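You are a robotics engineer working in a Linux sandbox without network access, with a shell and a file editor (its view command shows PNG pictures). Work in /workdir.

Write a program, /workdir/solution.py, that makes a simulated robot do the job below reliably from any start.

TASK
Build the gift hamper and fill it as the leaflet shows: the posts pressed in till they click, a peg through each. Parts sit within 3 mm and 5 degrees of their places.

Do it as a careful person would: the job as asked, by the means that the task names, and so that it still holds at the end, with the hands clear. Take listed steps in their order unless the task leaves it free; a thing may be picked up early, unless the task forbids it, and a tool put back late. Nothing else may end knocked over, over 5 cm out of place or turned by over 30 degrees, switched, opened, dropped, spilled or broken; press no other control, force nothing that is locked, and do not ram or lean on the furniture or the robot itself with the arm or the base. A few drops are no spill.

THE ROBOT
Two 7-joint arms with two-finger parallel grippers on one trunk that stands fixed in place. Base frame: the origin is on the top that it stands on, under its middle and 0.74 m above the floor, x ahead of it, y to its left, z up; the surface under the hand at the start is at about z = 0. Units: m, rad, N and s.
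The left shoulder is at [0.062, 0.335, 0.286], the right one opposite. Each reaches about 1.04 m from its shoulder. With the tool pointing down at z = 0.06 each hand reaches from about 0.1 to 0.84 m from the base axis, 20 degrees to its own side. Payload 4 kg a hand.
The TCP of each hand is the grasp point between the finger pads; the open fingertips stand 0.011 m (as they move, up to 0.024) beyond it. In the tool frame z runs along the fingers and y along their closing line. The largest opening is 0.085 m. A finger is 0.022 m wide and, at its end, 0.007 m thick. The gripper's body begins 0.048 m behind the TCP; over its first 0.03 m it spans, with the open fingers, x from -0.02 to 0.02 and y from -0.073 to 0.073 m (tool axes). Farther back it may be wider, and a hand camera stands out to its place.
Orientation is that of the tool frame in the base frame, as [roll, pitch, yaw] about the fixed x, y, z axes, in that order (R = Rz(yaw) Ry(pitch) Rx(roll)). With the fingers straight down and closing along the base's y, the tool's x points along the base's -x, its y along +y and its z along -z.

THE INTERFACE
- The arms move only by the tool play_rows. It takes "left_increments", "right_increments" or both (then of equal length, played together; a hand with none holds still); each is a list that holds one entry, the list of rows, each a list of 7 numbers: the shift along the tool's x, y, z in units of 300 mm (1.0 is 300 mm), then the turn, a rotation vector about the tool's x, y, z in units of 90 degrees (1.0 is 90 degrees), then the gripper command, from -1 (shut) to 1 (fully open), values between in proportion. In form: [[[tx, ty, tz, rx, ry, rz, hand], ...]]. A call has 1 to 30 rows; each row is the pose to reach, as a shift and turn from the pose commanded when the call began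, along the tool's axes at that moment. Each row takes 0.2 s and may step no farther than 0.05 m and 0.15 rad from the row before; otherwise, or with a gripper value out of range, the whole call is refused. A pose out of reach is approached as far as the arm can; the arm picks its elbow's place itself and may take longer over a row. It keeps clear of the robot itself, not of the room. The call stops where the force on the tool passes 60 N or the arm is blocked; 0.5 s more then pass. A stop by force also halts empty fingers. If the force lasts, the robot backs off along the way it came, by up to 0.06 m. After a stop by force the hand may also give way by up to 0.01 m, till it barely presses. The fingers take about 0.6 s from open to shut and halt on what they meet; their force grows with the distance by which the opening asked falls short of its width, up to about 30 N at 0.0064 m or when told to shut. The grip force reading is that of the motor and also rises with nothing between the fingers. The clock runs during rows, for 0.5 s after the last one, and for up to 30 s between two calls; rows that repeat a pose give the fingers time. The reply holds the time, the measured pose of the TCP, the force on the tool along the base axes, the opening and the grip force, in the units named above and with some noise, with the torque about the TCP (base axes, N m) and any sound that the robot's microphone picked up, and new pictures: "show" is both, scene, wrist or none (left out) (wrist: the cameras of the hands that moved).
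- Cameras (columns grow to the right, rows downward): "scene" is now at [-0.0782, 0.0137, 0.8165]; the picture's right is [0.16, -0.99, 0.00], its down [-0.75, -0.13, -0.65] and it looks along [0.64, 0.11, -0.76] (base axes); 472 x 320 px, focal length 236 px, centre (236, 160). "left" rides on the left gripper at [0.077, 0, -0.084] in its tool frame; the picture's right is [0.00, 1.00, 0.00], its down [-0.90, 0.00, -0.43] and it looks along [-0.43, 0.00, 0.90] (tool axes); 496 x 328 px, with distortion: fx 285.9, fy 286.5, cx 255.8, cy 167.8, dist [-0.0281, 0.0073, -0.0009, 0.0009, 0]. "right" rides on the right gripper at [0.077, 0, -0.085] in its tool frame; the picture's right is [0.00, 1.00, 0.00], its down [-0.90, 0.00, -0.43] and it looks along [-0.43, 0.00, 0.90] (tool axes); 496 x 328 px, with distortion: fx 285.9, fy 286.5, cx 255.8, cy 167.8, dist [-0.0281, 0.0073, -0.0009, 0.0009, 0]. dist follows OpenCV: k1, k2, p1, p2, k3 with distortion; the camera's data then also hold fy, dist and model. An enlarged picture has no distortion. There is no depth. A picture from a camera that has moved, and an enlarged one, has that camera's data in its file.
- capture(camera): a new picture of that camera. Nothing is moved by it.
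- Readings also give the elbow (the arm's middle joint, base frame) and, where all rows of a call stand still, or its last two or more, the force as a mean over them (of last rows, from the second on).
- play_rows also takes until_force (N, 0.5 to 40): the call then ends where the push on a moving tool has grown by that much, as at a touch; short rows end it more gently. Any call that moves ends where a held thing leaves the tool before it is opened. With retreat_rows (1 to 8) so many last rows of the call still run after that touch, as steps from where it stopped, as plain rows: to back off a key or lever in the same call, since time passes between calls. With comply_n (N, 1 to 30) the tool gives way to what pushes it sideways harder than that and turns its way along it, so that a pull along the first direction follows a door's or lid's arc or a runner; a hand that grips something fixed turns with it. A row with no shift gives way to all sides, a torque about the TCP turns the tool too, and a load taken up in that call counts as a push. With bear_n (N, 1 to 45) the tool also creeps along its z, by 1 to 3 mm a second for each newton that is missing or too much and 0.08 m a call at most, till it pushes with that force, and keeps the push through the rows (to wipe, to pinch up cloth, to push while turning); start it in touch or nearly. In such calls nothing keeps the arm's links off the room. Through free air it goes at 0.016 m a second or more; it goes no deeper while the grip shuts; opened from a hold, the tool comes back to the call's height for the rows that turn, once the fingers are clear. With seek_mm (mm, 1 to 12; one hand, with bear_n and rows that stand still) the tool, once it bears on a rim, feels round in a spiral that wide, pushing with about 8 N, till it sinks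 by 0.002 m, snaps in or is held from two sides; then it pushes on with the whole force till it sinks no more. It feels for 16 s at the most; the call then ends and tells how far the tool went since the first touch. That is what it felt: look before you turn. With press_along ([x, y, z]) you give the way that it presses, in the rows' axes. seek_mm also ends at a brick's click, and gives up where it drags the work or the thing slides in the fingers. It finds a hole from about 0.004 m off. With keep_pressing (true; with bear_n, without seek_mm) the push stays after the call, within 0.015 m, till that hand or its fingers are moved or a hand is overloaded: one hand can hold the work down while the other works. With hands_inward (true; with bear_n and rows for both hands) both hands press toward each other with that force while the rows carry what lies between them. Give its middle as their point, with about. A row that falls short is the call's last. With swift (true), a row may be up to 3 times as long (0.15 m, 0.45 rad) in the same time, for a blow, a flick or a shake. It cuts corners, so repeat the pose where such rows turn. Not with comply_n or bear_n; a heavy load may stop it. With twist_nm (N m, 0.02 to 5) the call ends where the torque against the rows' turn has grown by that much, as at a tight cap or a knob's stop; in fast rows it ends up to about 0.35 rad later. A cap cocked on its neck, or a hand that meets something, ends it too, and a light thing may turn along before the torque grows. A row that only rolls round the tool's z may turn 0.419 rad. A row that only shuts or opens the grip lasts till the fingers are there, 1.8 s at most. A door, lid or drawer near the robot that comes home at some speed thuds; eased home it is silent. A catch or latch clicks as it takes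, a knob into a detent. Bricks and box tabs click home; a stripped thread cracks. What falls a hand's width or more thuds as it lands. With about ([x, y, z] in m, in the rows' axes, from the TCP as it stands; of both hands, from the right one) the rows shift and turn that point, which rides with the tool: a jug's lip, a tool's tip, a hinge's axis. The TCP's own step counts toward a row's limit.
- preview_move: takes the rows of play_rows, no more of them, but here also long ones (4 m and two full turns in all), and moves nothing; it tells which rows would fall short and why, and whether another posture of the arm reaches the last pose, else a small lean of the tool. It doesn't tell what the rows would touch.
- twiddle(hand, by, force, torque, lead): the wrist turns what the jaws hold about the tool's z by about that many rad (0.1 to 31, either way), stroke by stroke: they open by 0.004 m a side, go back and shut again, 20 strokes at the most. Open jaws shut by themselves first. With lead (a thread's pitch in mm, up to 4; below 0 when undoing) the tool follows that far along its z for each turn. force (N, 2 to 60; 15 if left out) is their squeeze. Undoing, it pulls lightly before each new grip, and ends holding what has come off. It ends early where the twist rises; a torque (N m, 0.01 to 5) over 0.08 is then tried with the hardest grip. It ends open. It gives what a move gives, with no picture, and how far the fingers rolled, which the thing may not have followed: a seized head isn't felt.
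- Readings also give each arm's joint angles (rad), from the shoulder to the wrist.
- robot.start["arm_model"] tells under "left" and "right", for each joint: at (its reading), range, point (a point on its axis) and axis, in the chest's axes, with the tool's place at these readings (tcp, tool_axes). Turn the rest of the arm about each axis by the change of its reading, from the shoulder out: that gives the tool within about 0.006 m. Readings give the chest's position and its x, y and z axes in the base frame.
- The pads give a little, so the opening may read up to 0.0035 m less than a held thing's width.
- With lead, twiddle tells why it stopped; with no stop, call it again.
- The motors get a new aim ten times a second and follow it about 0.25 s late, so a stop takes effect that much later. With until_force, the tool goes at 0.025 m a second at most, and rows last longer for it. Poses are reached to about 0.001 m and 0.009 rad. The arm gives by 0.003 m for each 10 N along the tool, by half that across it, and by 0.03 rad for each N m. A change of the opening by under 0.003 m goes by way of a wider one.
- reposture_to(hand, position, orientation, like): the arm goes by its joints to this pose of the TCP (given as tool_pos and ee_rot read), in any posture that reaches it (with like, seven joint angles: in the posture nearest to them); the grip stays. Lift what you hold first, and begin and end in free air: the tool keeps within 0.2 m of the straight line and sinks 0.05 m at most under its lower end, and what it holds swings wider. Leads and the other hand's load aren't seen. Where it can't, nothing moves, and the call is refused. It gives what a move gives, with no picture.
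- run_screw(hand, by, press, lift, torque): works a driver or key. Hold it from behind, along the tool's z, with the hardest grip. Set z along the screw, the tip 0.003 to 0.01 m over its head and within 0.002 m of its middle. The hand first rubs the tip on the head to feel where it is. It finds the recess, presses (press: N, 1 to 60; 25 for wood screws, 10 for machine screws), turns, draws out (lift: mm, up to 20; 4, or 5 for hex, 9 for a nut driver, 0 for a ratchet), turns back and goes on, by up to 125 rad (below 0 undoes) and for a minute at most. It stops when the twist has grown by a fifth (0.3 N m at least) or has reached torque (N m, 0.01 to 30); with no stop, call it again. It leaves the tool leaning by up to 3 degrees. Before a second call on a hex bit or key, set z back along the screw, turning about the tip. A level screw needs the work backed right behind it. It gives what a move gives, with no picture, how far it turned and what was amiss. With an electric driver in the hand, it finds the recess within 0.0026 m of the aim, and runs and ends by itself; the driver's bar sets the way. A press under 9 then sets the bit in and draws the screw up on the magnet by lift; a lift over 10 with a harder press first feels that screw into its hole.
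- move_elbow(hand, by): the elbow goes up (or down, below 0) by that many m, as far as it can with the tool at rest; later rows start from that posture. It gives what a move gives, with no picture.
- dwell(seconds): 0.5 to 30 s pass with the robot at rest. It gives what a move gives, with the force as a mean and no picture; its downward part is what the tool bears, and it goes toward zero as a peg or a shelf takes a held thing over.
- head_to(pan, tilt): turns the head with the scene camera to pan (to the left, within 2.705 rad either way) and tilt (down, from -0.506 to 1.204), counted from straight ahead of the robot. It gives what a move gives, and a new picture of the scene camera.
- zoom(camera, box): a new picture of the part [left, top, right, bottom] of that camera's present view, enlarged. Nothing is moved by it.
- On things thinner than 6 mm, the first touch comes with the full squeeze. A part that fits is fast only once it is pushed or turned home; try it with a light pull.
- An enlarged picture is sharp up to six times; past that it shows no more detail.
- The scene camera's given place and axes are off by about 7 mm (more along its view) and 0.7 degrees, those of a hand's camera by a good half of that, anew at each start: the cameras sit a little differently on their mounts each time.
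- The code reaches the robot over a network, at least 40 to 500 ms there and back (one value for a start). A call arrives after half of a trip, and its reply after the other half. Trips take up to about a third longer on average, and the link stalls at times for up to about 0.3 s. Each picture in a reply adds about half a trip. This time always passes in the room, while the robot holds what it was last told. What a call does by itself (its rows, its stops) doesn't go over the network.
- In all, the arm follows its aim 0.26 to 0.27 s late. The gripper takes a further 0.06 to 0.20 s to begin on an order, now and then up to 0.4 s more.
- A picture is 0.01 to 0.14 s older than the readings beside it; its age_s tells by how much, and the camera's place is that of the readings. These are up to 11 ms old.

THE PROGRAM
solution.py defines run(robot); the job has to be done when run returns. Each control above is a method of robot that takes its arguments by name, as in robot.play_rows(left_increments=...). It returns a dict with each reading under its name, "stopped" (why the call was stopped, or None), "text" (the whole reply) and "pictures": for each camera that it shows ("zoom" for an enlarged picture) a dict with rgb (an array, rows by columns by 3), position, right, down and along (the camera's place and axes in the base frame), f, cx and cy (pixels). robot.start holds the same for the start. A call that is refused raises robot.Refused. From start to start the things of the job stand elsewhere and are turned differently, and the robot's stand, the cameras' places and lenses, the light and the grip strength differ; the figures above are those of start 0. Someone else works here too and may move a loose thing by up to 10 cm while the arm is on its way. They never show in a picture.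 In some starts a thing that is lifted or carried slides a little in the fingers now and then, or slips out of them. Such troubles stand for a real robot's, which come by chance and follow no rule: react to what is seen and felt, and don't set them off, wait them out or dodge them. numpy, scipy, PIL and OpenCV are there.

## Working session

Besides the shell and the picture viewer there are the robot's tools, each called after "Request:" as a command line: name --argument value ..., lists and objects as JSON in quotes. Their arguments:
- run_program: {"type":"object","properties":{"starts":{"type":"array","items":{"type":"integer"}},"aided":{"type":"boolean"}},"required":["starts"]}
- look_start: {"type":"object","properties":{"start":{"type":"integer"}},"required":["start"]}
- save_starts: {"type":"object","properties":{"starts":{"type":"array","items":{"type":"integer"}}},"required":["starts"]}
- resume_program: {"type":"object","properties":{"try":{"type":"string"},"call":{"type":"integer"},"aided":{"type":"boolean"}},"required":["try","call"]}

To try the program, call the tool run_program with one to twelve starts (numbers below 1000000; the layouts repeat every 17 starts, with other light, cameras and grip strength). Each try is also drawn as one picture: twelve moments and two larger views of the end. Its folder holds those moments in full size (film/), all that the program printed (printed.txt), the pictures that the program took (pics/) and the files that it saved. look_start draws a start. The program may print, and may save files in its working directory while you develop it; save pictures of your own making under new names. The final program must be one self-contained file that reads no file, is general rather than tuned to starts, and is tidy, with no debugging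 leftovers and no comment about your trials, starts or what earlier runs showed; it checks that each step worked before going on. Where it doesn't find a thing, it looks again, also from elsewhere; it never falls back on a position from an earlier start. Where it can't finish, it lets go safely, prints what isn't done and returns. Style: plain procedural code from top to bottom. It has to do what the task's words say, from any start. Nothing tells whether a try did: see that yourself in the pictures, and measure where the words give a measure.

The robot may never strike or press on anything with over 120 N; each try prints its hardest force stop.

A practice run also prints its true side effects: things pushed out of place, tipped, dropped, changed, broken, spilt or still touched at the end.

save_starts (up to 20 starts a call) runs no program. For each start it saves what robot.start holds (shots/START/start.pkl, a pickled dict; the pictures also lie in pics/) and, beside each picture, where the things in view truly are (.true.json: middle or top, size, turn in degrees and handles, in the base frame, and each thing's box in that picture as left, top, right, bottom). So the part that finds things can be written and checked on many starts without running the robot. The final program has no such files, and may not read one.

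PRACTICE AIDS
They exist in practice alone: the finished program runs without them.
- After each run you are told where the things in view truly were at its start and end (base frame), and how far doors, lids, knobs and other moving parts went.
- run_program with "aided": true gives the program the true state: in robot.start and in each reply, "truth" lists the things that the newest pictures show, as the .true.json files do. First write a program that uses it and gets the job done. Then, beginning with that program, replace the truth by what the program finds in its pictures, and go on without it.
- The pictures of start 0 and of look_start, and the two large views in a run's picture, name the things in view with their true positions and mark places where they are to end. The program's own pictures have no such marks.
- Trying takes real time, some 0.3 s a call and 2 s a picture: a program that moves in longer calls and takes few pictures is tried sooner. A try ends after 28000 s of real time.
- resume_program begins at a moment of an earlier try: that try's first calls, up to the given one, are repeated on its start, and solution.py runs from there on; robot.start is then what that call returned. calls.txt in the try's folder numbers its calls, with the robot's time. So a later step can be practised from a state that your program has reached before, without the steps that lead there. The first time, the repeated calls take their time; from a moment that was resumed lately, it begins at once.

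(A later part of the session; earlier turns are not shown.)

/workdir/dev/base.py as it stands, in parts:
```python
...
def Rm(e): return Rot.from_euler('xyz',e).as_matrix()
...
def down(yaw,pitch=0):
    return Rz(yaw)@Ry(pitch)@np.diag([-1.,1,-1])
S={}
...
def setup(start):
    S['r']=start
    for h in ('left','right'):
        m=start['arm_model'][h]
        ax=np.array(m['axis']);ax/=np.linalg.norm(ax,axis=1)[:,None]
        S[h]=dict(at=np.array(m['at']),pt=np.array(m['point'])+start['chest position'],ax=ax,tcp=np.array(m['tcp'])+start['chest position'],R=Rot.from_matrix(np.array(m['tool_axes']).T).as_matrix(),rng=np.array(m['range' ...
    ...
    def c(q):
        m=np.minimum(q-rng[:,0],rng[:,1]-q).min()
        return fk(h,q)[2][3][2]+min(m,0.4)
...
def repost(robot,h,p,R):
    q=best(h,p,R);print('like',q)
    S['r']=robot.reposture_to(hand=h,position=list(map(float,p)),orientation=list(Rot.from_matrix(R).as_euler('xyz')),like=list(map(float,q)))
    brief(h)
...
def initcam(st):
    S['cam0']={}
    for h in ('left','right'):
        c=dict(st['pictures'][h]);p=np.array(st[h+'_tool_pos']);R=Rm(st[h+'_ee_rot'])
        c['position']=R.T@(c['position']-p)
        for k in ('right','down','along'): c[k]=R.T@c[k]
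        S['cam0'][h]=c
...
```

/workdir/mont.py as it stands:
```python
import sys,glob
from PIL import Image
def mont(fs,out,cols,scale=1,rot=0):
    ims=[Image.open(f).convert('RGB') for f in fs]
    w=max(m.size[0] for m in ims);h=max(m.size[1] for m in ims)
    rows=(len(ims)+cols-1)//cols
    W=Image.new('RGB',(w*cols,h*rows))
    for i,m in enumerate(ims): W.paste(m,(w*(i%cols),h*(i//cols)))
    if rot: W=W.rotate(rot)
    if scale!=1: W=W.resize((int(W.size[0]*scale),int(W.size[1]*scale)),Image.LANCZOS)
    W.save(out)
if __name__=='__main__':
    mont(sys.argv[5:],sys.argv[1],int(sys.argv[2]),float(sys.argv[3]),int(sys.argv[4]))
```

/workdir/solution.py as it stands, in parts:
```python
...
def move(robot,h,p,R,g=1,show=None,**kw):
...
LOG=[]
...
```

Request:
run_program --starts '[0]' --aided true

```text
start 0: the program ran to its end; ended at 105 s after 62 calls; force stops 0; side effects: none; picture: runs/008_start0/film.png
truly, at the start (base frame, m): hamper plinth middle [0.512, 0.126, 0.008], turned 100.0 degrees; deep hamper tray middle [0.491, 0.374, 0.03], turned 106.0 degrees; shallow hamper tray middle [0.484, -0.096, 0.021], turned 86.0 degrees; long notched divider middle [0.654, 0.087, 0.02], turned 95.0 degrees; short notched divider middle [0.68, 0.089, 0.02], turned 95.0 degrees; plain divider middle [0.732, 0.094, 0.018], turned 95.0 degrees; plain divider middle [0.706, 0.092, 0.018], turned 95.0 degrees; small dark honey jar middle [0.663, 0.355, 0.021], turned 152.0 degrees; small dark honey jar middle [0.78, 0.431, 0.021], turned 68.0 degrees; small pale honey jar middle [0.675, 0.224, 0.021], turned -88.0 degrees; small pale honey jar middle [0.76, 0.31, 0.021], turned -124.0 degrees; red tea bar middle [0.706, 0.559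, 0.012], turned -177.0 degrees; green tea bar middle [0.432, 0.561, 0.012], turned -17.0 degrees; blue tea bar middle [0.642, 0.46, 0.012], turned 3.0 degrees; hamper lid middle [0.549, -0.313, 0.014], turned -167.0 degrees; bamboo peg middle [0.699, -0.253, 0.005], turned -108.0 degrees
truly, at the end (base frame, m): hamper plinth middle [0.512, 0.126, 0.008], turned 100.0 degrees; deep hamper tray middle [0.491, 0.374, 0.03], turned 106.0 degrees; shallow hamper tray middle [0.484, -0.096, 0.021], turned 86.0 degrees; long notched divider middle [0.654, 0.087, 0.02], turned 95.0 degrees; short notched divider middle [0.68, 0.089, 0.02], turned 95.0 degrees; plain divider middle [0.732, 0.094, 0.018], turned 95.0 degrees; plain divider middle [0.706, 0.092, 0.018], turned 95.0 degrees; small dark honey jar middle [0.663, 0.355, 0.021], turned 152.0 degrees; small dark honey jar middle [0.78, 0.431, 0.021], turned 68.0 degrees; small pale honey jar middle [0.675, 0.224, 0.021], turned -88.0 degrees; small pale honey jar middle [0.76, 0.31, 0.021], turned -124.0 degrees; red tea bar middle [0.706, 0.559, 0.012], turned -177.0 degrees; green tea bar middle [0.432, 0.561, 0.012], turned -17.0 degrees; blue tea bar middle [0.642, 0.46, 0.012], turned 3.0 degrees; hamper lid middle [0.549, -0.313, 0.014], turned -167.0 degrees; hamper handle rail middle [0.796, 0.048, 0.007], turned 94.0 degrees
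 on the tool changed by as much as was asked; the commanded pose now lies on the row's line, as far along as the tool got
dwell 68.5 [ 0.8 -0.4 24.1] [-3.6 -0.   2. ] [0.5, -0.4, 1.1] 0.0211 None
touch -0.8 73.9 [ 0.4 -0.1 24.2] [ 0.6 -2.   3. ] [-0.9, 0.1, -0.1] 0.0088 stopped in row 1 (right hand): the force on the tool changed by as much as was asked; the commanded pose now lies on the row's line, as far along as the tool got
dwell 75.3 [ 0.5  0.  24.2] [ 0.6 -4.   3. ] [-0.7, 0.3, 0.5] 0.0088 None
touch -1 80.8 [ 0.2  0.6 23.9] [-1.6  2.  -2. ] [0.3, -0.4, 0.1] 0.0 stopped in row 1 (right hand): the force on the tool changed by as much as was asked; the commanded pose now lies on the row's line, as far along as the tool got
dwell 82.2 [ 0.3  0.6 23.9] [-1.6  2.  -2. ] [0.0, -0.4, -0.1] 0.0 None
time: 82.2
left_tool_pos: [0.4785, 0.4324, 0.2766]
left_ee_rot: [3.141, 0.0, -3.141]
left_force: [-0.2, 0.4, 0.5]
left_mean force: [0.14, 0.03, 0.22]
left_ft_torque: [0.01, 0.03, 0.0]
left_opening: 0.0853
left_grasp_force: 0.1
left_joint angles: [0.386, 0.405, 0.913, 1.593, -0.328, 1.304, -2.567]
left_elbow: [0.2222, 0.2737, 0.673]
right_tool_pos: [0.6603, -0.3994, 0.0239]
right_ee_rot: [3.14, 0.002, -0.002]
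right_force: [0.0, -0.4, -0.1]
right_mean force: [-0.16, 0.13, 0.28]
right_ft_torque: [0.0, 0.01, 0.01]
right_opening: 0.0
right_grasp_force: 23.9
right_joint angles: [-0.117, 0.984, 0.0, 1.215, 0.002, 0.942, 0.113]
right_elbow: [0.4086, -0.3739, 0.5204]
chest position: [0.0001, 0.0, 0.2857]
chest axes: [[1.0, 0.0, 0.0], [0.0, 1.0, 0.0], [0.0, 0.0, 1.0]]
head pan, tilt: [0.166, 0.862]
like [-0.00987707  0.4597313   0.05313357  1.37888239 -0.02440447  1.30362343
  0.0640767 ]
time: 97.4
left_tool_pos: [0.5486, 0.1202, 0.2206]
left_ee_rot: [3.138, 0.9, 1.564]
left_force: [0.5, 0.8, 0.7]
left_ft_torque: [0.01, 0.02, -0.01]
left_opening: 0.0853
left_grasp_force: 0.1
left_joint angles: [-0.042, 0.649, 0.042, 1.646, -1.018, 1.211, -0.92]
left_elbow: [0.3144, 0.3462, 0.6198]
right_tool_pos: [0.5491, -0.0972, 0.2008]
right_ee_rot: [-3.142, 0.001, -0.004]
right_force: [0.5, 0.0, 0.0]
right_ft_torque: [0.0, -0.01, -0.01]
right_opening: 0.0428
right_grasp_force: 0.1
right_joint angles: [0.443, 0.634, 0.005, 1.311, -0.003, 1.197, -0.442]
right_elbow: [0.2881, -0.2272, 0.6239]
left joints allow a turn about the tool's z of: [5.585, -2.269]
chest position: [0.0001, 0.0, 0.2857]
chest axes: [[1.0, 0.0, 0.0], [0.0, 1.0, 0.0], [0.0, 0.0, 1.0]]
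head pan, tilt: [0.166, 0.862]
```

```bash
cd /workdir; head -38 runs/008_start0/printed.txt | cut -c1-110; python3 mont.py pics/a.png 3 1.2 180 runs/008_start0/pics/*zoom.png
```

```text
like [ 0.30134856  0.40337921  0.0249736   1.53561761 -0.01052195  1.20291282
 -0.27454525]
move 10.8 [ 0.3 -1.1  1.7] [-3.3  2.8 -3. ] [0.0, -0.1, -0.7] 0.0853 None
dwell 12.1 [ 1.  -1.   2.8] [-1.4 -0.8 -5. ] [0.0, 0.3, -0.5] 0.0853 None
dwell 13.4 [ 1.  -1.   2.8] [-1.4 -0.8 -5. ] [0.0, 0.1, 1.2] 0.0853 None
corr 14.5 [-0.4  0.3 -0.5] [-1.4 -0.8  4. ] [0.1, 0.7, 1.3] 0.0853 None
corr 15.6 [-0.5  0.5 -0.7] [-1.4 -0.8 -5. ] [0.2, -0.8, -0.3] 0.0853 None
corr 16.6 [-0.4 -0.4 -0.7] [-1.4 -0.8  5. ] [-1.3, -0.3, 0.9] 0.0853 None
dwell 18.0 [-0.4 -0.3 -0.6] [-1.4 -0.8  5. ] [0.2, 0.1, 0.9] 0.0853 None
move 21.3 [-0.5 -0.8 -0.5] [ 3.4  0.3 -1.7] [-0.2, 0.0, 0.5] 0.0853 None
dwell 22.6 [-0.5 -0.8 -0.4] [ 5.1  1.4 -1.7] [-0.6, -1.0, 0.8] 0.0853 None
dwell 24.0 [-0.5 -0.9 -0.6] [ 5.1  1.4 -1.7] [0.0, -0.3, -0.4] 0.0853 None
corr 25.0 [0.4 0.2 0.8] [-1.2 -0.1 -1.1] [-0.2, -0.8, 0.4] 0.0853 None
corr 26.1 [ 0.   0.7 -0.3] [-4.2 -0.8 -0.3] [-0.4, -0.2, 0.4] 0.0853 None
corr 27.1 [ 0.1 -0.3 -0.2] [ 4.2  0.8 -1.7] [-0.3, -0.5, -0.1] 0.0853 None
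dwell 28.4 [ 0.  -0.2 -0.2] [ 4.2  0.8 -1.7] [-0.6, -0.3, -0.1] 0.0853 None
move 31.0 [1.8 0.5 1.5] [ 1.6 -1.   0.2] [0.6, -0.3, -0.7] 0.0853 None
dwell 32.4 [1.6 0.7 2.4] [1.6 0.  2.2] [0.0, -0.4, 0.3] 0.0853 None
dwell 33.7 [1.7 0.7 2.4] [1.6 0.  2.2] [-0.3, -0.2, -0.7] 0.0853 None
corr 34.7 [ 0.1  0.5 -0.2] [1.6 0.  2.2] [-0.7, -0.7, 0.2] 0.0853 None
corr 35.8 [ 0.1 -0.6 -0.9] [1.6 2.  2.2] [-0.7, 0.5, -0.6] 0.0853 None
corr 36.8 [-0.1  0.6 -0.6] [-6.6  1.   0.3] [0.3, -0.6, 0.6] 0.0853 None
dwell 38.1 [-0.1  0.6 -0.6] [-6.6  1.   0.3] [-0.9, 0.5, -0.7] 0.0853 None
touch 1 46.2 [-0.9  0.2 10.7] [ 3.6  2.  -2. ] [-1.0, -0.7, 1.0] 0.0853 stopped in row 1 (right hand): the for
dwell 47.6 [-0.9  0.3 10.8] [ 1.6  2.  -2. ] [-0.4, 0.4, -0.4] 0.0853 None
touch 0.5 53.4 [ 0.1  0.4 18. ] [-3.6 -5.   7. ] [-0.9, -0.2, 1.3] 0.0642 stopped in row 1 (right hand): the f
dwell 54.7 [ 0.2  0.5 18.1] [-5.6 -5.   7. ] [0.4, -0.8, -0.2] 0.0642 None
touch 0 60.3 [ 1.  -0.7 22. ] [ 1.6  2.  -3. ] [-0.8, 0.0, 0.2] 0.0425 stopped in row 1 (right hand): the forc
dwell 61.7 [-0.1 -0.8 22.1] [ 1.6  2.  -2. ] [0.4, -1.5, 0.0] 0.0425 None
touch -0.5 67.2 [ 0.7 -0.5 24.1] [-3.6 -0.   2. ] [-0.3, 0.0, 0.7] 0.0211 stopped in row 1 (right hand): the f
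dwell 68.5 [ 0.8 -0.4 24.1] [-3.6 -0.   2. ] [0.5, -0.4, 1.1] 0.0211 None
touch -0.8 73.9 [ 0.4 -0.1 24.2] [ 0.6 -2.   3. ] [-0.9, 0.1, -0.1] 0.0088 stopped in row 1 (right hand): the 
dwell 75.3 [ 0.5  0.  24.2] [ 0.6 -4.   3. ] [-0.7, 0.3, 0.5] 0.0088 None
touch -1 80.8 [ 0.2  0.6 23.9] [-1.6  2.  -2. ] [0.3, -0.4, 0.1] 0.0 stopped in row 1 (right hand): the force 
dwell 82.2 [ 0.3  0.6 23.9] [-1.6  2.  -2. ] [0.0, -0.4, -0.1] 0.0 None
time: 82.2
left_tool_pos: [0.4785, 0.4324, 0.2766]
left_ee_rot: [3.141, 0.0, -3.141]
```

View /workdir/pics/a.png

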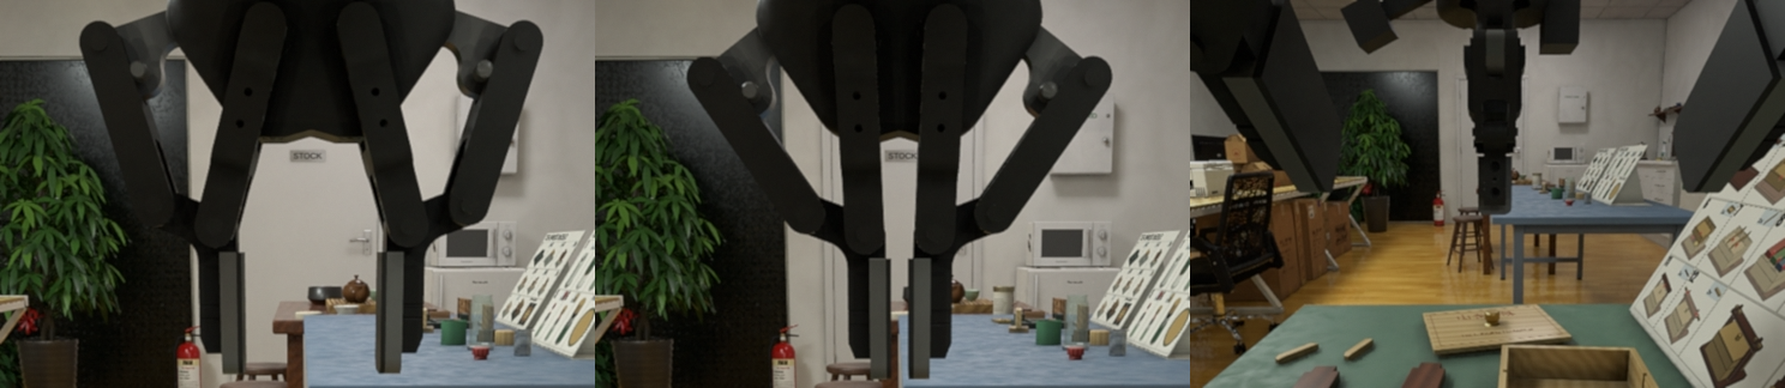

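```bash
cd /workdir
cat > dev/e1.py <<'E'
def pose(h):
    r=S['r'];return np.array(r[h+'_tool_pos']),Rm(r[h+'_ee_rot'])
brief=lambda h:None
def step(robot,h,d,w,n=1,hold=0):
    rows=[list(np.array(d)*min(k/n,1)/0.3)+list(np.array(w)*min(k/n,1)/(np.pi/2))+[1] for k in range(1,n+hold+1)]
    S['r']=robot.play_rows(**{h+'_increments':[rows]})
def run(robot):
    setup(robot.start);initcam(robot.start)
    h='right'
    repost(robot,h,[0.55,-0.1,0.15],down(np.pi))
    S['r']=robot.dwell(seconds=0.5)
    p0,R0=pose(h);c=np.zeros(6)
    def go(v,**k):
        v=np.array(v,float)/1000;c[:]+=v
        step(robot,h,v[:3],v[3:],**k)
        p,R=pose(h);m=np.r_[R0.T@(p-p0),Rot.from_matrix(R0.T@R).as_rotvec()]
        print('cmd',' '.join('%6.1f'%a for a in c*1000),'| e',' '.join('%5.1f'%a for a in (m-c)*1000),'| q',S['r'][h+'_joint angles'])
    for i in range(2): go([0]*6)
    for s in [1]*6+[-1]*8+[4,-4,10,-10]: go([0,0,0,0,0,s])
    for s in [.2]*6+[-.2]*6+[1,-1,3,-3]: go([0,s,0,0,0,0])
    for s in [.2]*5+[-.2]*5+[1,-1,3,-3]: go([s,0,0,0,0,0])
    for n,hold in ((1,0),(1,4),(6,0),(6,4)):
        for s in (10,-10): go([0,0,s,0,0,0],n=n,hold=hold)
E
cat dev/base.py dev/e1.py > solution.py
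```

```text
(no output)
```

Request:
run_program --starts '[0]' --aided true

```text
start 0: the program ran to its end; ended at 79 s after 60 calls; force stops 0; side effects: none; picture: runs/009_start0/film.png
truly, at the start (base frame, m): hamper plinth middle [0.512, 0.126, 0.008], turned 100.0 degrees; deep hamper tray middle [0.491, 0.374, 0.03], turned 106.0 degrees; shallow hamper tray middle [0.484, -0.096, 0.021], turned 86.0 degrees; long notched divider middle [0.654, 0.087, 0.02], turned 95.0 degrees; short notched divider middle [0.68, 0.089, 0.02], turned 95.0 degrees; plain divider middle [0.732, 0.094, 0.018], turned 95.0 degrees; plain divider middle [0.706, 0.092, 0.018], turned 95.0 degrees; small dark honey jar middle [0.663, 0.355, 0.021], turned 152.0 degrees; small dark honey jar middle [0.78, 0.431, 0.021], turned 68.0 degrees; small pale honey jar middle [0.675, 0.224, 0.021], turned -88.0 degrees; small pale honey jar middle [0.76, 0.31, 0.021], turned -124.0 degrees; red tea bar middle [0.706, 0.559, 0.012], turned -177.0 degrees; green tea bar middle [0.432, 0.561, 0.012], turned -17.0 degrees; blue tea bar middle [0.642, 0.46, 0.012], turned 3.0 degrees; hamper lid middle [0.549, -0.313, 0.014], turned -167.0 degrees; bamboo peg middle [0.699, -0.253, 0.005], turned -108.0 degrees
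truly, at the end (base frame, m): hamper plinth middle [0.512, 0.126, 0.008], turned 100.0 degrees; deep hamper tray middle [0.491, 0.374, 0.03], turned 106.0 degrees; shallow hamper tray middle [0.484, -0.096, 0.021], turned 86.0 degrees; long notched divider middle [0.654, 0.087, 0.02], turned 95.0 degrees; short notched divider middle [0.68, 0.089, 0.02], turned 95.0 degrees; plain divider middle [0.732, 0.094, 0.018], turned 95.0 degrees; plain divider middle [0.706, 0.092, 0.018], turned 95.0 degrees; small dark honey jar middle [0.663, 0.355, 0.021], turned 152.0 degrees; small dark honey jar middle [0.78, 0.431, 0.021], turned 68.0 degrees; small pale honey jar middle [0.675, 0.224, 0.021], turned -88.0 degrees; small pale honey jar middle [0.76, 0.31, 0.021], turned -124.0 degrees; red tea bar middle [0.706, 0.559, 0.012], turned -177.0 degrees; green tea bar middle [0.432, 0.561, 0.012], turned -17.0 degrees; blue tea bar middle [0.642, 0.46, 0.012], turned 3.0 degrees; hamper lid middle [0.549, -0.313, 0.014], turned -167.0 degrees; hamper handle rail middle [0.796, 0.048, 0.007], turned 94.0 degrees
 0.0    0.0   -2.0 | e  -0.2   0.3   0.4   0.2  -0.0   1.0 | q [0.466, 0.686, 0.056, 1.386, -0.04, 1.072, -0.4]
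cmd    0.8    0.0    0.0    0.0    0.0   -2.0 | e  -0.0   0.3   0.4   0.2  -0.0   1.0 | q [0.466, 0.688, 0.056, 1.386, -0.04, 1.072, -0.4]
cmd    0.6    0.0    0.0    0.0    0.0   -2.0 | e  -0.2  -0.9  -0.1   0.2  -0.0   1.0 | q [0.468, 0.688, 0.056, 1.386, -0.04, 1.072, -0.401]
cmd    0.4    0.0    0.0    0.0    0.0   -2.0 | e  -0.9  -0.6   0.6   0.2  -0.0   1.0 | q [0.469, 0.686, 0.056, 1.389, -0.04, 1.068, -0.401]
cmd    0.2    0.0    0.0    0.0    0.0   -2.0 | e  -0.3  -0.6   0.7   0.2  -0.0   1.0 | q [0.468, 0.688, 0.056, 1.388, -0.04, 1.07, -0.401]
cmd    0.0    0.0    0.0    0.0    0.0   -2.0 | e   0.0  -0.6   0.6   0.2  -0.0   1.0 | q [0.468, 0.686, 0.056, 1.388, -0.04, 1.07, -0.401]
cmd    1.0    0.0    0.0    0.0    0.0   -2.0 | e  -1.0  -0.6   0.6   0.2  -0.0   1.0 | q [0.468, 0.686, 0.056, 1.388, -0.04, 1.07, -0.401]
cmd    0.0    0.0    0.0    0.0    0.0   -2.0 | e  -1.0  -0.5   0.7   0.2  -0.0   1.0 | q [0.469, 0.684, 0.056, 1.393, -0.04, 1.066, -0.401]
cmd    3.0    0.0    0.0    0.0    0.0   -2.0 | e  -0.1   0.6   0.3   0.2  -0.0   1.0 | q [0.464, 0.691, 0.056, 1.379, -0.04, 1.075, -0.398]
cmd    0.0    0.0    0.0    0.0    0.0   -2.0 | e   0.0  -0.7   0.8   0.2  -0.0   1.0 | q [0.468, 0.688, 0.056, 1.389, -0.04, 1.068, -0.401]
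cmd    0.0    0.0   10.0    0.0    0.0   -2.0 | e  -0.4   0.4   1.0   0.2  -0.0   1.0 | q [0.466, 0.698, 0.054, 1.405, -0.042, 1.042, -0.4]
cmd    0.0    0.0    0.0    0.0    0.0   -2.0 | e  -0.5   0.3   0.5   0.2   2.0   1.0 | q [0.468, 0.684, 0.056, 1.393, -0.04, 1.066, -0.401]
cmd    0.0    0.0   10.0    0.0    0.0   -2.0 | e  -1.3  -0.7   1.4   0.2  -0.0   1.0 | q [0.469, 0.698, 0.054, 1.407, -0.04, 1.04, -0.403]
cmd    0.0    0.0    0.0    0.0    0.0   -2.0 | e  -0.5   0.4   1.8   0.2  -0.0   1.0 | q [0.466, 0.686, 0.054, 1.393, -0.04, 1.065, -0.401]
cmd    0.0    0.0   10.0    0.0    0.0   -2.0 | e  -0.5   0.5   0.8   0.2  -0.0   1.0 | q [0.466, 0.696, 0.054, 1.405, -0.04, 1.044, -0.4]
cmd    0.0    0.0    0.0    0.0    0.0   -2.0 | e  -0.1   0.2   0.4   0.2  -0.0   1.0 | q [0.468, 0.684, 0.054, 1.391, -0.04, 1.068, -0.401]
cmd    0.0    0.0   10.0    0.0    0.0   -2.0 | e  -0.6   0.2   0.8   0.2  -0.0   1.0 | q [0.466, 0.696, 0.054, 1.405, -0.04, 1.042, -0.401]
cmd    0.0    0.0    0.0    0.0    0.0   -2.0 | e  -0.3  -0.1   0.4   0.2  -0.0   1.0 | q [0.466, 0.686, 0.054, 1.391, -0.04, 1.068, -0.401]
```

```bash
cd /workdir; head -46 runs/009_start0/printed.txt | tr -d ','
```

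```text
like [ 0.45891957  0.68376057  0.03953349  1.39254518 -0.02856541  1.06597026
 -0.41443517]
cmd    0.0    0.0    0.0    0.0    0.0    0.0 | e   0.0   0.0   0.0   0.0   0.0   0.0 | q [0.468 0.686 0.056 1.389 -0.04 1.07 -0.401]
cmd    0.0    0.0    0.0    0.0    0.0    0.0 | e   0.0   0.0   0.0   0.0   0.0   0.0 | q [0.468 0.686 0.056 1.389 -0.04 1.07 -0.401]
cmd    0.0    0.0    0.0    0.0    0.0    1.0 | e   0.0   0.0   0.0   0.0   0.0  -1.0 | q [0.468 0.686 0.056 1.389 -0.04 1.07 -0.401]
cmd    0.0    0.0    0.0    0.0    0.0    2.0 | e   0.0  -0.1   0.0  -0.8   0.0   6.0 | q [0.469 0.686 0.058 1.389 -0.042 1.07 -0.408]
cmd    0.0    0.0    0.0    0.0    0.0    3.0 | e   0.0  -0.1   0.0  -0.8   0.0   5.0 | q [0.469 0.686 0.058 1.389 -0.042 1.07 -0.408]
cmd    0.0    0.0    0.0    0.0    0.0    4.0 | e   0.0  -0.1   0.0  -0.8   0.0   4.0 | q [0.469 0.686 0.058 1.389 -0.042 1.07 -0.408]
cmd    0.0    0.0    0.0    0.0    0.0    5.0 | e   0.0  -0.1   0.0  -0.8   0.0   3.0 | q [0.469 0.686 0.058 1.389 -0.042 1.07 -0.408]
cmd    0.0    0.0    0.0    0.0    0.0    6.0 | e   0.0  -0.1   0.0  -0.8   0.0   2.0 | q [0.469 0.686 0.058 1.389 -0.042 1.07 -0.408]
cmd    0.0    0.0    0.0    0.0    0.0    5.0 | e   0.0  -0.1   0.0  -0.8   0.0   3.0 | q [0.469 0.686 0.058 1.389 -0.042 1.07 -0.408]
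cmd    0.0    0.0    0.0    0.0    0.0    4.0 | e   0.0   0.0   0.0  -0.8   0.0   4.0 | q [0.469 0.686 0.058 1.389 -0.042 1.07 -0.408]
cmd    0.0    0.0    0.0    0.0    0.0    3.0 | e   0.0   0.0   0.0  -0.8   0.0   5.0 | q [0.469 0.686 0.058 1.389 -0.042 1.07 -0.408]
cmd    0.0    0.0    0.0    0.0    0.0    2.0 | e   0.0   0.0   0.0  -0.8   0.0   6.0 | q [0.469 0.686 0.058 1.389 -0.042 1.07 -0.408]
cmd    0.0    0.0    0.0    0.0    0.0    1.0 | e   0.0  -0.1   0.0  -0.8   0.0   7.0 | q [0.469 0.686 0.058 1.389 -0.042 1.07 -0.408]
cmd    0.0    0.0    0.0    0.0    0.0    0.0 | e   0.0  -0.1   1.0  -0.8   0.0   8.0 | q [0.469 0.686 0.058 1.389 -0.042 1.068 -0.408]
cmd    0.0    0.0    0.0    0.0    0.0   -1.0 | e   0.0   0.0   1.0  -0.0  -0.0   0.0 | q [0.468 0.686 0.056 1.391 -0.04 1.068 -0.401]
cmd    0.0    0.0    0.0    0.0    0.0   -2.0 | e  -0.1  -0.1   1.1  -0.0  -0.0   1.0 | q [0.468 0.686 0.056 1.391 -0.04 1.068 -0.401]
cmd    0.0    0.0    0.0    0.0    0.0    2.0 | e  -0.4  -1.3   1.1  -1.0  -0.0   6.0 | q [0.471 0.688 0.058 1.389 -0.042 1.068 -0.41]
cmd    0.0    0.0    0.0    0.0    0.0   -2.0 | e  -0.1  -0.8   0.7  -0.8   0.0   2.0 | q [0.468 0.686 0.056 1.389 -0.04 1.068 -0.401]
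cmd    0.0    0.0    0.0    0.0    0.0    8.0 | e  -0.5  -1.1   0.2  -0.8   0.0  -0.0 | q [0.471 0.686 0.058 1.389 -0.042 1.07 -0.41]
cmd    0.0    0.0    0.0    0.0    0.0   -2.0 | e  -0.4  -0.9   0.3   0.2  -0.0   1.0 | q [0.469 0.686 0.056 1.389 -0.04 1.07 -0.401]
cmd    0.0    0.2    0.0    0.0    0.0   -2.0 | e  -0.4  -1.2   0.3   0.2  -0.0   1.0 | q [0.469 0.686 0.056 1.389 -0.04 1.07 -0.403]
cmd    0.0    0.4    0.0    0.0    0.0   -2.0 | e  -0.4  -1.4   0.3   0.2  -0.0   1.0 | q [0.469 0.686 0.056 1.389 -0.04 1.07 -0.403]
cmd    0.0    0.6    0.0    0.0    0.0   -2.0 | e  -0.3  -0.3   0.3   0.2  -0.0   1.0 | q [0.468 0.686 0.056 1.391 -0.04 1.07 -0.4]
cmd    0.0    0.8    0.0    0.0    0.0   -2.0 | e  -0.3  -0.7   0.1   0.2  -0.0   1.0 | q [0.468 0.684 0.056 1.391 -0.04 1.07 -0.401]
cmd    0.0    1.0    0.0    0.0    0.0   -2.0 | e  -0.0   0.5   0.2   0.2  -0.0   1.0 | q [0.466 0.684 0.056 1.391 -0.04 1.068 -0.398]
cmd    0.0    1.2    0.0    0.0    0.0   -2.0 | e  -0.0   0.1   0.1   0.2  -0.0   1.0 | q [0.466 0.684 0.056 1.391 -0.04 1.068 -0.398]
cmd    0.0    1.0    0.0    0.0    0.0   -2.0 | e  -0.1   0.3   0.1   0.2  -0.0   1.0 | q [0.466 0.684 0.056 1.391 -0.04 1.068 -0.398]
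cmd    0.0    0.8    0.0    0.0    0.0   -2.0 | e  -0.1   0.5   0.1   0.2  -0.0   1.0 | q [0.466 0.684 0.056 1.391 -0.04 1.068 -0.398]
cmd    0.0    0.6    0.0    0.0    0.0   -2.0 | e  -0.3  -0.7   0.1   0.2  -0.0   1.0 | q [0.468 0.684 0.056 1.389 -0.04 1.07 -0.401]
cmd    0.0    0.4    0.0    0.0    0.0   -2.0 | e  -0.3  -0.3   0.3   0.2  -0.0   1.0 | q [0.468 0.686 0.056 1.391 -0.04 1.07 -0.4]
cmd    0.0    0.2    0.0    0.0    0.0   -2.0 | e  -0.3  -0.1   0.3   0.2  -0.0   1.0 | q [0.468 0.684 0.056 1.391 -0.04 1.068 -0.4]
cmd    0.0    0.0    0.0    0.0    0.0   -2.0 | e  -0.3  -0.0   0.2   0.2  -0.0   1.0 | q [0.468 0.686 0.056 1.389 -0.04 1.07 -0.401]
cmd    0.0    1.0    0.0    0.0    0.0   -2.0 | e  -0.3  -0.8   0.5   0.2  -0.0   1.0 | q [0.468 0.686 0.056 1.391 -0.04 1.068 -0.4]
cmd    0.0    0.0    0.0    0.0    0.0   -2.0 | e  -0.4   0.1   1.4   0.2  -0.0   1.0 | q [0.468 0.686 0.056 1.391 -0.04 1.066 -0.401]
cmd    0.0    3.0    0.0    0.0    0.0   -2.0 | e  -0.7   0.3   1.0   0.2  -0.0   1.0 | q [0.463 0.682 0.056 1.398 -0.04 1.063 -0.396]
cmd    0.0    0.0    0.0    0.0    0.0   -2.0 | e  -0.2   0.5   0.0   0.2  -0.0   1.0 | q [0.468 0.684 0.056 1.389 -0.04 1.07 -0.4]
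cmd    0.2    0.0    0.0    0.0    0.0   -2.0 | e  -0.4   0.5   0.1   0.2  -0.0   1.0 | q [0.468 0.684 0.056 1.391 -0.04 1.068 -0.4]
cmd    0.4    0.0    0.0    0.0    0.0   -2.0 | e  -0.6   0.5   0.1   0.2  -0.0   1.0 | q [0.468 0.684 0.056 1.391 -0.04 1.068 -0.4]
cmd    0.6    0.0    0.0    0.0    0.0   -2.0 | e   0.2   0.3   0.4   0.2  -0.0   1.0 | q [0.466 0.688 0.056 1.386 -0.04 1.072 -0.4]
cmd    0.8    0.0    0.0    0.0    0.0   -2.0 | e  -0.0   0.3   0.4   0.2  -0.0   1.0 | q [0.466 0.686 0.056 1.386 -0.04 1.072 -0.4]
cmd    1.0    0.0    0.0    0.0    0.0   -2.0 | e  -0.2   0.3   0.4   0.2  -0.0   1.0 | q [0.466 0.686 0.056 1.386 -0.04 1.072 -0.4]
cmd    0.8    0.0    0.0    0.0    0.0   -2.0 | e  -0.0   0.3   0.4   0.2  -0.0   1.0 | q [0.466 0.688 0.056 1.386 -0.04 1.072 -0.4]
cmd    0.6    0.0    0.0    0.0    0.0   -2.0 | e  -0.2  -0.9  -0.1   0.2  -0.0   1.0 | q [0.468 0.688 0.056 1.386 -0.04 1.072 -0.401]
cmd    0.4    0.0    0.0    0.0    0.0   -2.0 | e  -0.9  -0.6   0.6   0.2  -0.0   1.0 | q [0.469 0.686 0.056 1.389 -0.04 1.068 -0.401]
```

```bash
cd /workdir
mkdir -p src; cat > src/10_geometry.py <<'E'
"""Builds the gift hamper of the leaflet and fills it.

Every part is found in the wrist cameras' pictures by fitting the edges of its shape, is gripped,
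measured again in the hand, set into its place by sight and feel, and checked there.
Poses are 4 x 4 matrices in the base frame, in metres; the parts' drawings are in millimetres.
"""
import itertools

import cv2
import numpy as np
from scipy.spatial.transform import Rotation

MM = 0.001
HANDS = ("left", "right")
UP = np.array([0.0, 0.0, 1.0])
STATE = {}  # the robot's last reply, the arms' and cameras' models, and what is known of the parts


class Setback(Exception):
    """A step did not work; it may be tried again."""


# ---------------------------------------------------------------- poses

def pose(position=(0, 0, 0), turn=(0, 0, 0)):
    """The pose with this position and rotation vector."""
    matrix = np.eye(4)
    matrix[:3, :3] = cv2.Rodrigues(np.array(turn, float))[0]
    matrix[:3, 3] = position
    return matrix


def flat(x, y, z=0.0, yaw=0.0):
    return pose((x, y, z), (0, 0, yaw))


def inverse(matrix):
    return np.linalg.inv(matrix)


def apply(matrix, points):
    return np.asarray(points) @ matrix[:3, :3].T + matrix[:3, 3]


def turn_of(matrix):
    return Rotation.from_matrix(matrix[:3, :3]).as_rotvec()


def yaw_of(matrix):
    return np.arctan2(matrix[1, 0], matrix[0, 0])


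def moved(matrix, shift):
    """The same pose, shifted along the base's axes."""
    return pose(shift) @ matrix


def raised(matrix, height):
    return moved(matrix, height * UP)


def norm(vector, axis=None):
    return np.linalg.norm(vector, axis=axis)


def pointing_down(position, yaw=0.0, lean=0.0):
    """A tool pose with the camera on the side that yaw points to; lean swings the fingers that way."""
    return flat(*position, yaw) @ pose(turn=(0, -lean, 0)) @ np.diag([1.0, -1.0, -1.0, 1.0])


E
cat > src/20_arm.py <<'E'
# ---------------------------------------------------------------- the arms' kinematics

WRIST = 0.3095  # from the wrist's bending joint to the TCP
REACH = 0.728  # from the shoulder to that joint, with the elbow still a little bent


def read_arms(start):
    chest = np.array(start["chest position"])
    for hand in HANDS:
        model = start["arm_model"][hand]
        axes = np.array(model["axis"])
        tcp = pose(chest + model["tcp"], Rotation.from_matrix(np.transpose(model["tool_axes"])).as_rotvec())
        STATE[hand] = {"at": np.array(model["at"]), "range": np.array(model["range"]), "tcp": tcp,
                       "points": chest + model["point"], "axes": axes / norm(axes, 1)[:, None],
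                       "asked": 0.0853, "held": None, "mount": np.eye(4)}


def forward(hand, angles):
    """The tool's pose, and each joint's point and axis, at these joint angles."""
    arm = STATE[hand]
    turn, shift, points, axes = np.eye(3), np.zeros(3), [], []
    for point, axis, change in zip(arm["points"], arm["axes"], angles - arm["at"]):
        points.append(turn @ point + shift)
        axes.append(turn @ axis)
        turn = turn @ cv2.Rodrigues(axis * change)[0]
        shift = points[-1] - turn @ point
    whole = np.eye(4)
    whole[:3, :3], whole[:3, 3] = turn, shift
    return whole @ arm["tcp"], np.array(points), np.array(axes)


def stretch(hand, target):
    """How far the wrist is from the shoulder when the tool is at the target."""
    return norm(apply(target, (0, 0, -WRIST)) - STATE[hand]["points"][1])


def posture(hand, target):
    """Joint angles with the elbow up that put the tool at the target, or None."""
    if not 0.3 < stretch(hand, target) < REACH:
        return None
    arm = STATE[hand]
    wrist = apply(target, (0, 0, -WRIST)) - arm["points"][1]
    angles = np.array([np.arctan2(wrist[1], wrist[0]) * arm["axes"][0][2], 0.7, 0.0, 1.3, 0.0, 1.1, 0.0])
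    now, _, axes = forward(hand, angles)
    angles[6] = turn_of(target @ inverse(now)) @ axes[6]
    for _ in range(40):
        now, points, axes = forward(hand, angles)
        error = np.r_[target[:3, 3] - now[:3, 3], 0.3 * turn_of(target @ inverse(now))]
        if norm(error) < 0.5 * MM:
            angles[6] = (angles[6] + np.pi) % (2 * np.pi) - np.pi
            inside = np.minimum(angles - arm["range"][:, 0], arm["range"][:, 1] - angles)
            return angles if inside.min() > 0.12 and abs(angles[6]) < 2.75 and angles[5] > 0.15 else None
        jacobian = np.vstack([np.cross(axes, now[:3, 3] - points).T, 0.3 * axes.T])
        jacobian[:, 2] = 0
        step = jacobian.T @ np.linalg.solve(jacobian @ jacobian.T + 2e-5 * np.eye(6), error)
        angles = angles + step * min(1.0, 0.4 / np.abs(step).max())
    return None


# ---------------------------------------------------------------- moving

FULL_OPENING = 0.0853


def reading(hand, name):
    return np.array(STATE["reply"][hand + "_" + name])


def tool(hand):
    return pose(reading(hand, "tool_pos"), Rotation.from_euler("xyz", reading(hand, "ee_rot")).as_rotvec())


def tip_length(opening):
    """How far the fingertips stand beyond the TCP."""
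    return np.interp(opening, (0.0, 0.012, 0.0211, 0.032, 0.0425, 0.053, 0.0642, 0.075, 0.0853),
                     (23.9, 24.2, 24.1, 23.3, 22.1, 20.3, 18.0, 14.8, 10.8)) * MM


def play(robot, hand, poses, **options):
    """Plays these tool poses as rows; returns the last reply."""
    back = inverse(tool(hand))
    grip = 2 * STATE[hand]["asked"] / FULL_OPENING - 1
    rows = [[*map(float, (back @ p)[:3, 3] / 0.3), *map(float, turn_of(back @ p) / (np.pi / 2)), float(grip)]
            for p in poses]
    STATE["reply"] = robot.play_rows(**{hand + "_increments": [rows]}, **options)
    return STATE["reply"]


def line(start, end, step=0.03):
    """The rows of a straight move."""
    shift, turn = end[:3, 3] - start[:3, 3], turn_of(inverse(start) @ end)
    count = int(max(norm(shift) / step, norm(turn) / 0.13)) + 1
    return [moved(start @ pose(turn=turn * part), shift * part) for part in np.arange(1, count + 1) / count]


def follow(robot, hand, rows):
    """Plays any number of rows through free air."""
    for first in range(0, len(rows), 28):
        ahead = rows[first:first + 28]
        reply = play(robot, hand, (line(tool(hand), ahead[0], 0.045) + ahead[1:])[:30])
        if reply["stopped"]:
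            raise Setback("a move was stopped: " + reply["stopped"])


def repose(robot, hand, target):
    """Takes the arm to the target by its joints, into the posture with the elbow up."""
    STATE["reply"] = robot.reposture_to(
        hand=hand, position=target[:3, 3].tolist(), like=posture(hand, target).tolist(),
        orientation=Rotation.from_matrix(target[:3, :3]).as_euler("xyz").tolist())


E
cat > dev/collect.py <<'E'
import pickle
def camview(P,yaw,lean,d):
    T=pointing_down((0,0,0),yaw,lean)
    return moved(T,np.array(P)-apply(T,np.array([0.077,0,-0.084])+d*np.array([-0.36,0,0.933])))
def run(robot):
    STATE['reply']=robot.start;read_arms(robot.start);LOG=[]
    T={}
    def note(r):
        for t in r['truth']: T[t['name'],tuple(t['centre'])]=t
    note(robot.start)
    def snap(h,tag,box=None):
        r=robot.capture(camera=h) if box is None else robot.zoom(camera=h,box=box)
        note(r)
        LOG.append(dict(tag=tag,h=h,pic=list(r['pictures'].values())[0],tool=tool(h),keys=list(r)))
    def go(h,t): follow(robot,h,line(tool(h),t,0.04)+[t])
    sv=lambda y:pointing_down((0.58,y,0.34),0,0.38)
    repose(robot,'left',sv(0.52));repose(robot,'right',sv(0.0))
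    snap('left','survey');snap('right','survey')
    go('right',sv(-0.28));go('left',sv(0.26))
    snap('left','survey');snap('right','survey')
    for h,n in (('left','deep hamper tray'),('right','shallow hamper tray')):
        t=[t for t in T.values() if t['name']==n][0];P=[*t['centre'][:2],t['foot_top_z'][1]]
        for yaw,lean,d in ((-1.3,0.2,0.22),(0,-0.1,0.24),(0,0.3,0.3),(1.3,0.2,0.22)):
            v=camview(P,yaw,lean,d)
            if posture(h,v) is None: print('no',h,yaw);continue
            go(h,v);k=0.11/d*286
            snap(h,'cal',[int(248-k*1.5),int(175-k),int(248+k*1.5),int(175+k)])
        if h=='left': go(h,pointing_down((0.5,0.5,0.3)))
    for P in ((0.68,-0.09,0.0),(0.74,-0.3,0),(0.54,0.12,0.016)):
        v=camview(P,0,0.35,0.28)
        go('right',v);snap('right','close')
    pickle.dump(dict(log=LOG,truth=list(T.values()),start={k:v for k,v in robot.start.items()}),open('log.pkl','wb'))
E
cat > mk.sh <<'E'
#!/bin/bash
cd /workdir; cat src/*.py "$@" > solution.py; python3 -m py_compile solution.py
E
chmod +x mk.sh; ./mk.sh dev/collect.py; python3 -c "
exec(open('solution.py').read())
import time
st=pickle.load(open('shots/0/start.pkl','rb'));read_arms(st)
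t=time.time()
for h,y in (('left',0.52),('left',.26),('right',0),('right',-.28)): print(posture(h,pointing_down((0.58,y,0.34),0,0.38)).round(2))
print(time.time()-t)
for h,P in (('left',(.44,.33,.059)),('left',(.54,.33,.059)),('right',(.46,-.1,.04)),('right',(.53,-.07,.04))):
  for a in ((-1.3,0.2,0.22),(0,-0.1,0.24),(0,0.3,0.3),(1.3,0.2,0.22)):
    v=camview(P,*a);q=posture(h,v);print(v[:3,3].round(3),q if q is None else q.round(2))
for P in ((0.68,-0.09,0.0),(0.74,-0.3,0),(0.54,0.12,0.016)): print(posture('right',camview(P,0,.35,.28)))
"
```

```text
[-0.44  0.33  0.    1.41 -0.18  1.05  0.51]
[ 0.17  0.25  0.    1.53  0.07  0.99 -0.2 ]
[ 0.68  0.52  0.    1.13  0.25  1.21 -0.74]
[ 0.12  0.24  0.    1.54  0.05  0.98 -0.14]
0.0043375492095947266
[0.434 0.351 0.178] [-0.22  0.31  0.    1.97 -0.26  0.87  1.7 ]
[0.463 0.33  0.197] [-0.    0.41  0.    1.72  0.    1.11  0.  ]
[0.412 0.33  0.255] [-0.   -0.03  0.    2.12 -0.    0.75  0.01]
[0.434 0.309 0.178] [ 0.22  0.31  0.    1.97  0.26  0.87 -1.69]
[0.534 0.351 0.178] [-0.18  0.5   0.    1.65 -0.24  0.98  1.61]
[0.563 0.33  0.197] [-0.    0.62  0.    1.35  0.    1.27  0.  ]
[0.512 0.33  0.255] [-0.    0.2   0.    1.86 -0.    0.78  0.  ]
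[0.534 0.309 0.178] [ 0.17  0.5   0.    1.65  0.24  0.98 -1.61]
[ 0.454 -0.079  0.159] [ 0.69  0.57  0.    1.59  0.21  1.07 -2.1 ]
[ 0.483 -0.1    0.178] [ 0.47  0.59  0.    1.48 -0.05  1.16 -0.44]
[ 0.432 -0.1    0.236] [ 0.68  0.23  0.    1.89  0.26  0.81 -0.84]
[ 0.454 -0.121  0.159] [ 0.37  0.42  0.    1.88 -0.24  0.74  1.09]
[ 0.524 -0.049  0.159] [ 0.65  0.73  0.    1.3   0.2   1.2  -2.03]
[ 0.553 -0.07   0.178] [ 0.46  0.76  0.    1.16 -0.05  1.32 -0.44]
[ 0.502 -0.07   0.236] [ 0.64  0.38  0.    1.67  0.23  0.86 -0.77]
[ 0.524 -0.091  0.159] [ 0.38  0.56  0.    1.62 -0.21  0.85  1.05]
[ 0.46487979  0.65947281  0.          1.41890644  0.22480219  0.76071542
 -0.60438806]
[ 0.05332015  0.66690198  0.          1.40473614  0.02750009  0.72079626
 -0.07065431]
[ 0.92790101  0.7041895   0.          1.27487356  0.33777036  0.97433175
 -1.09187113]
```

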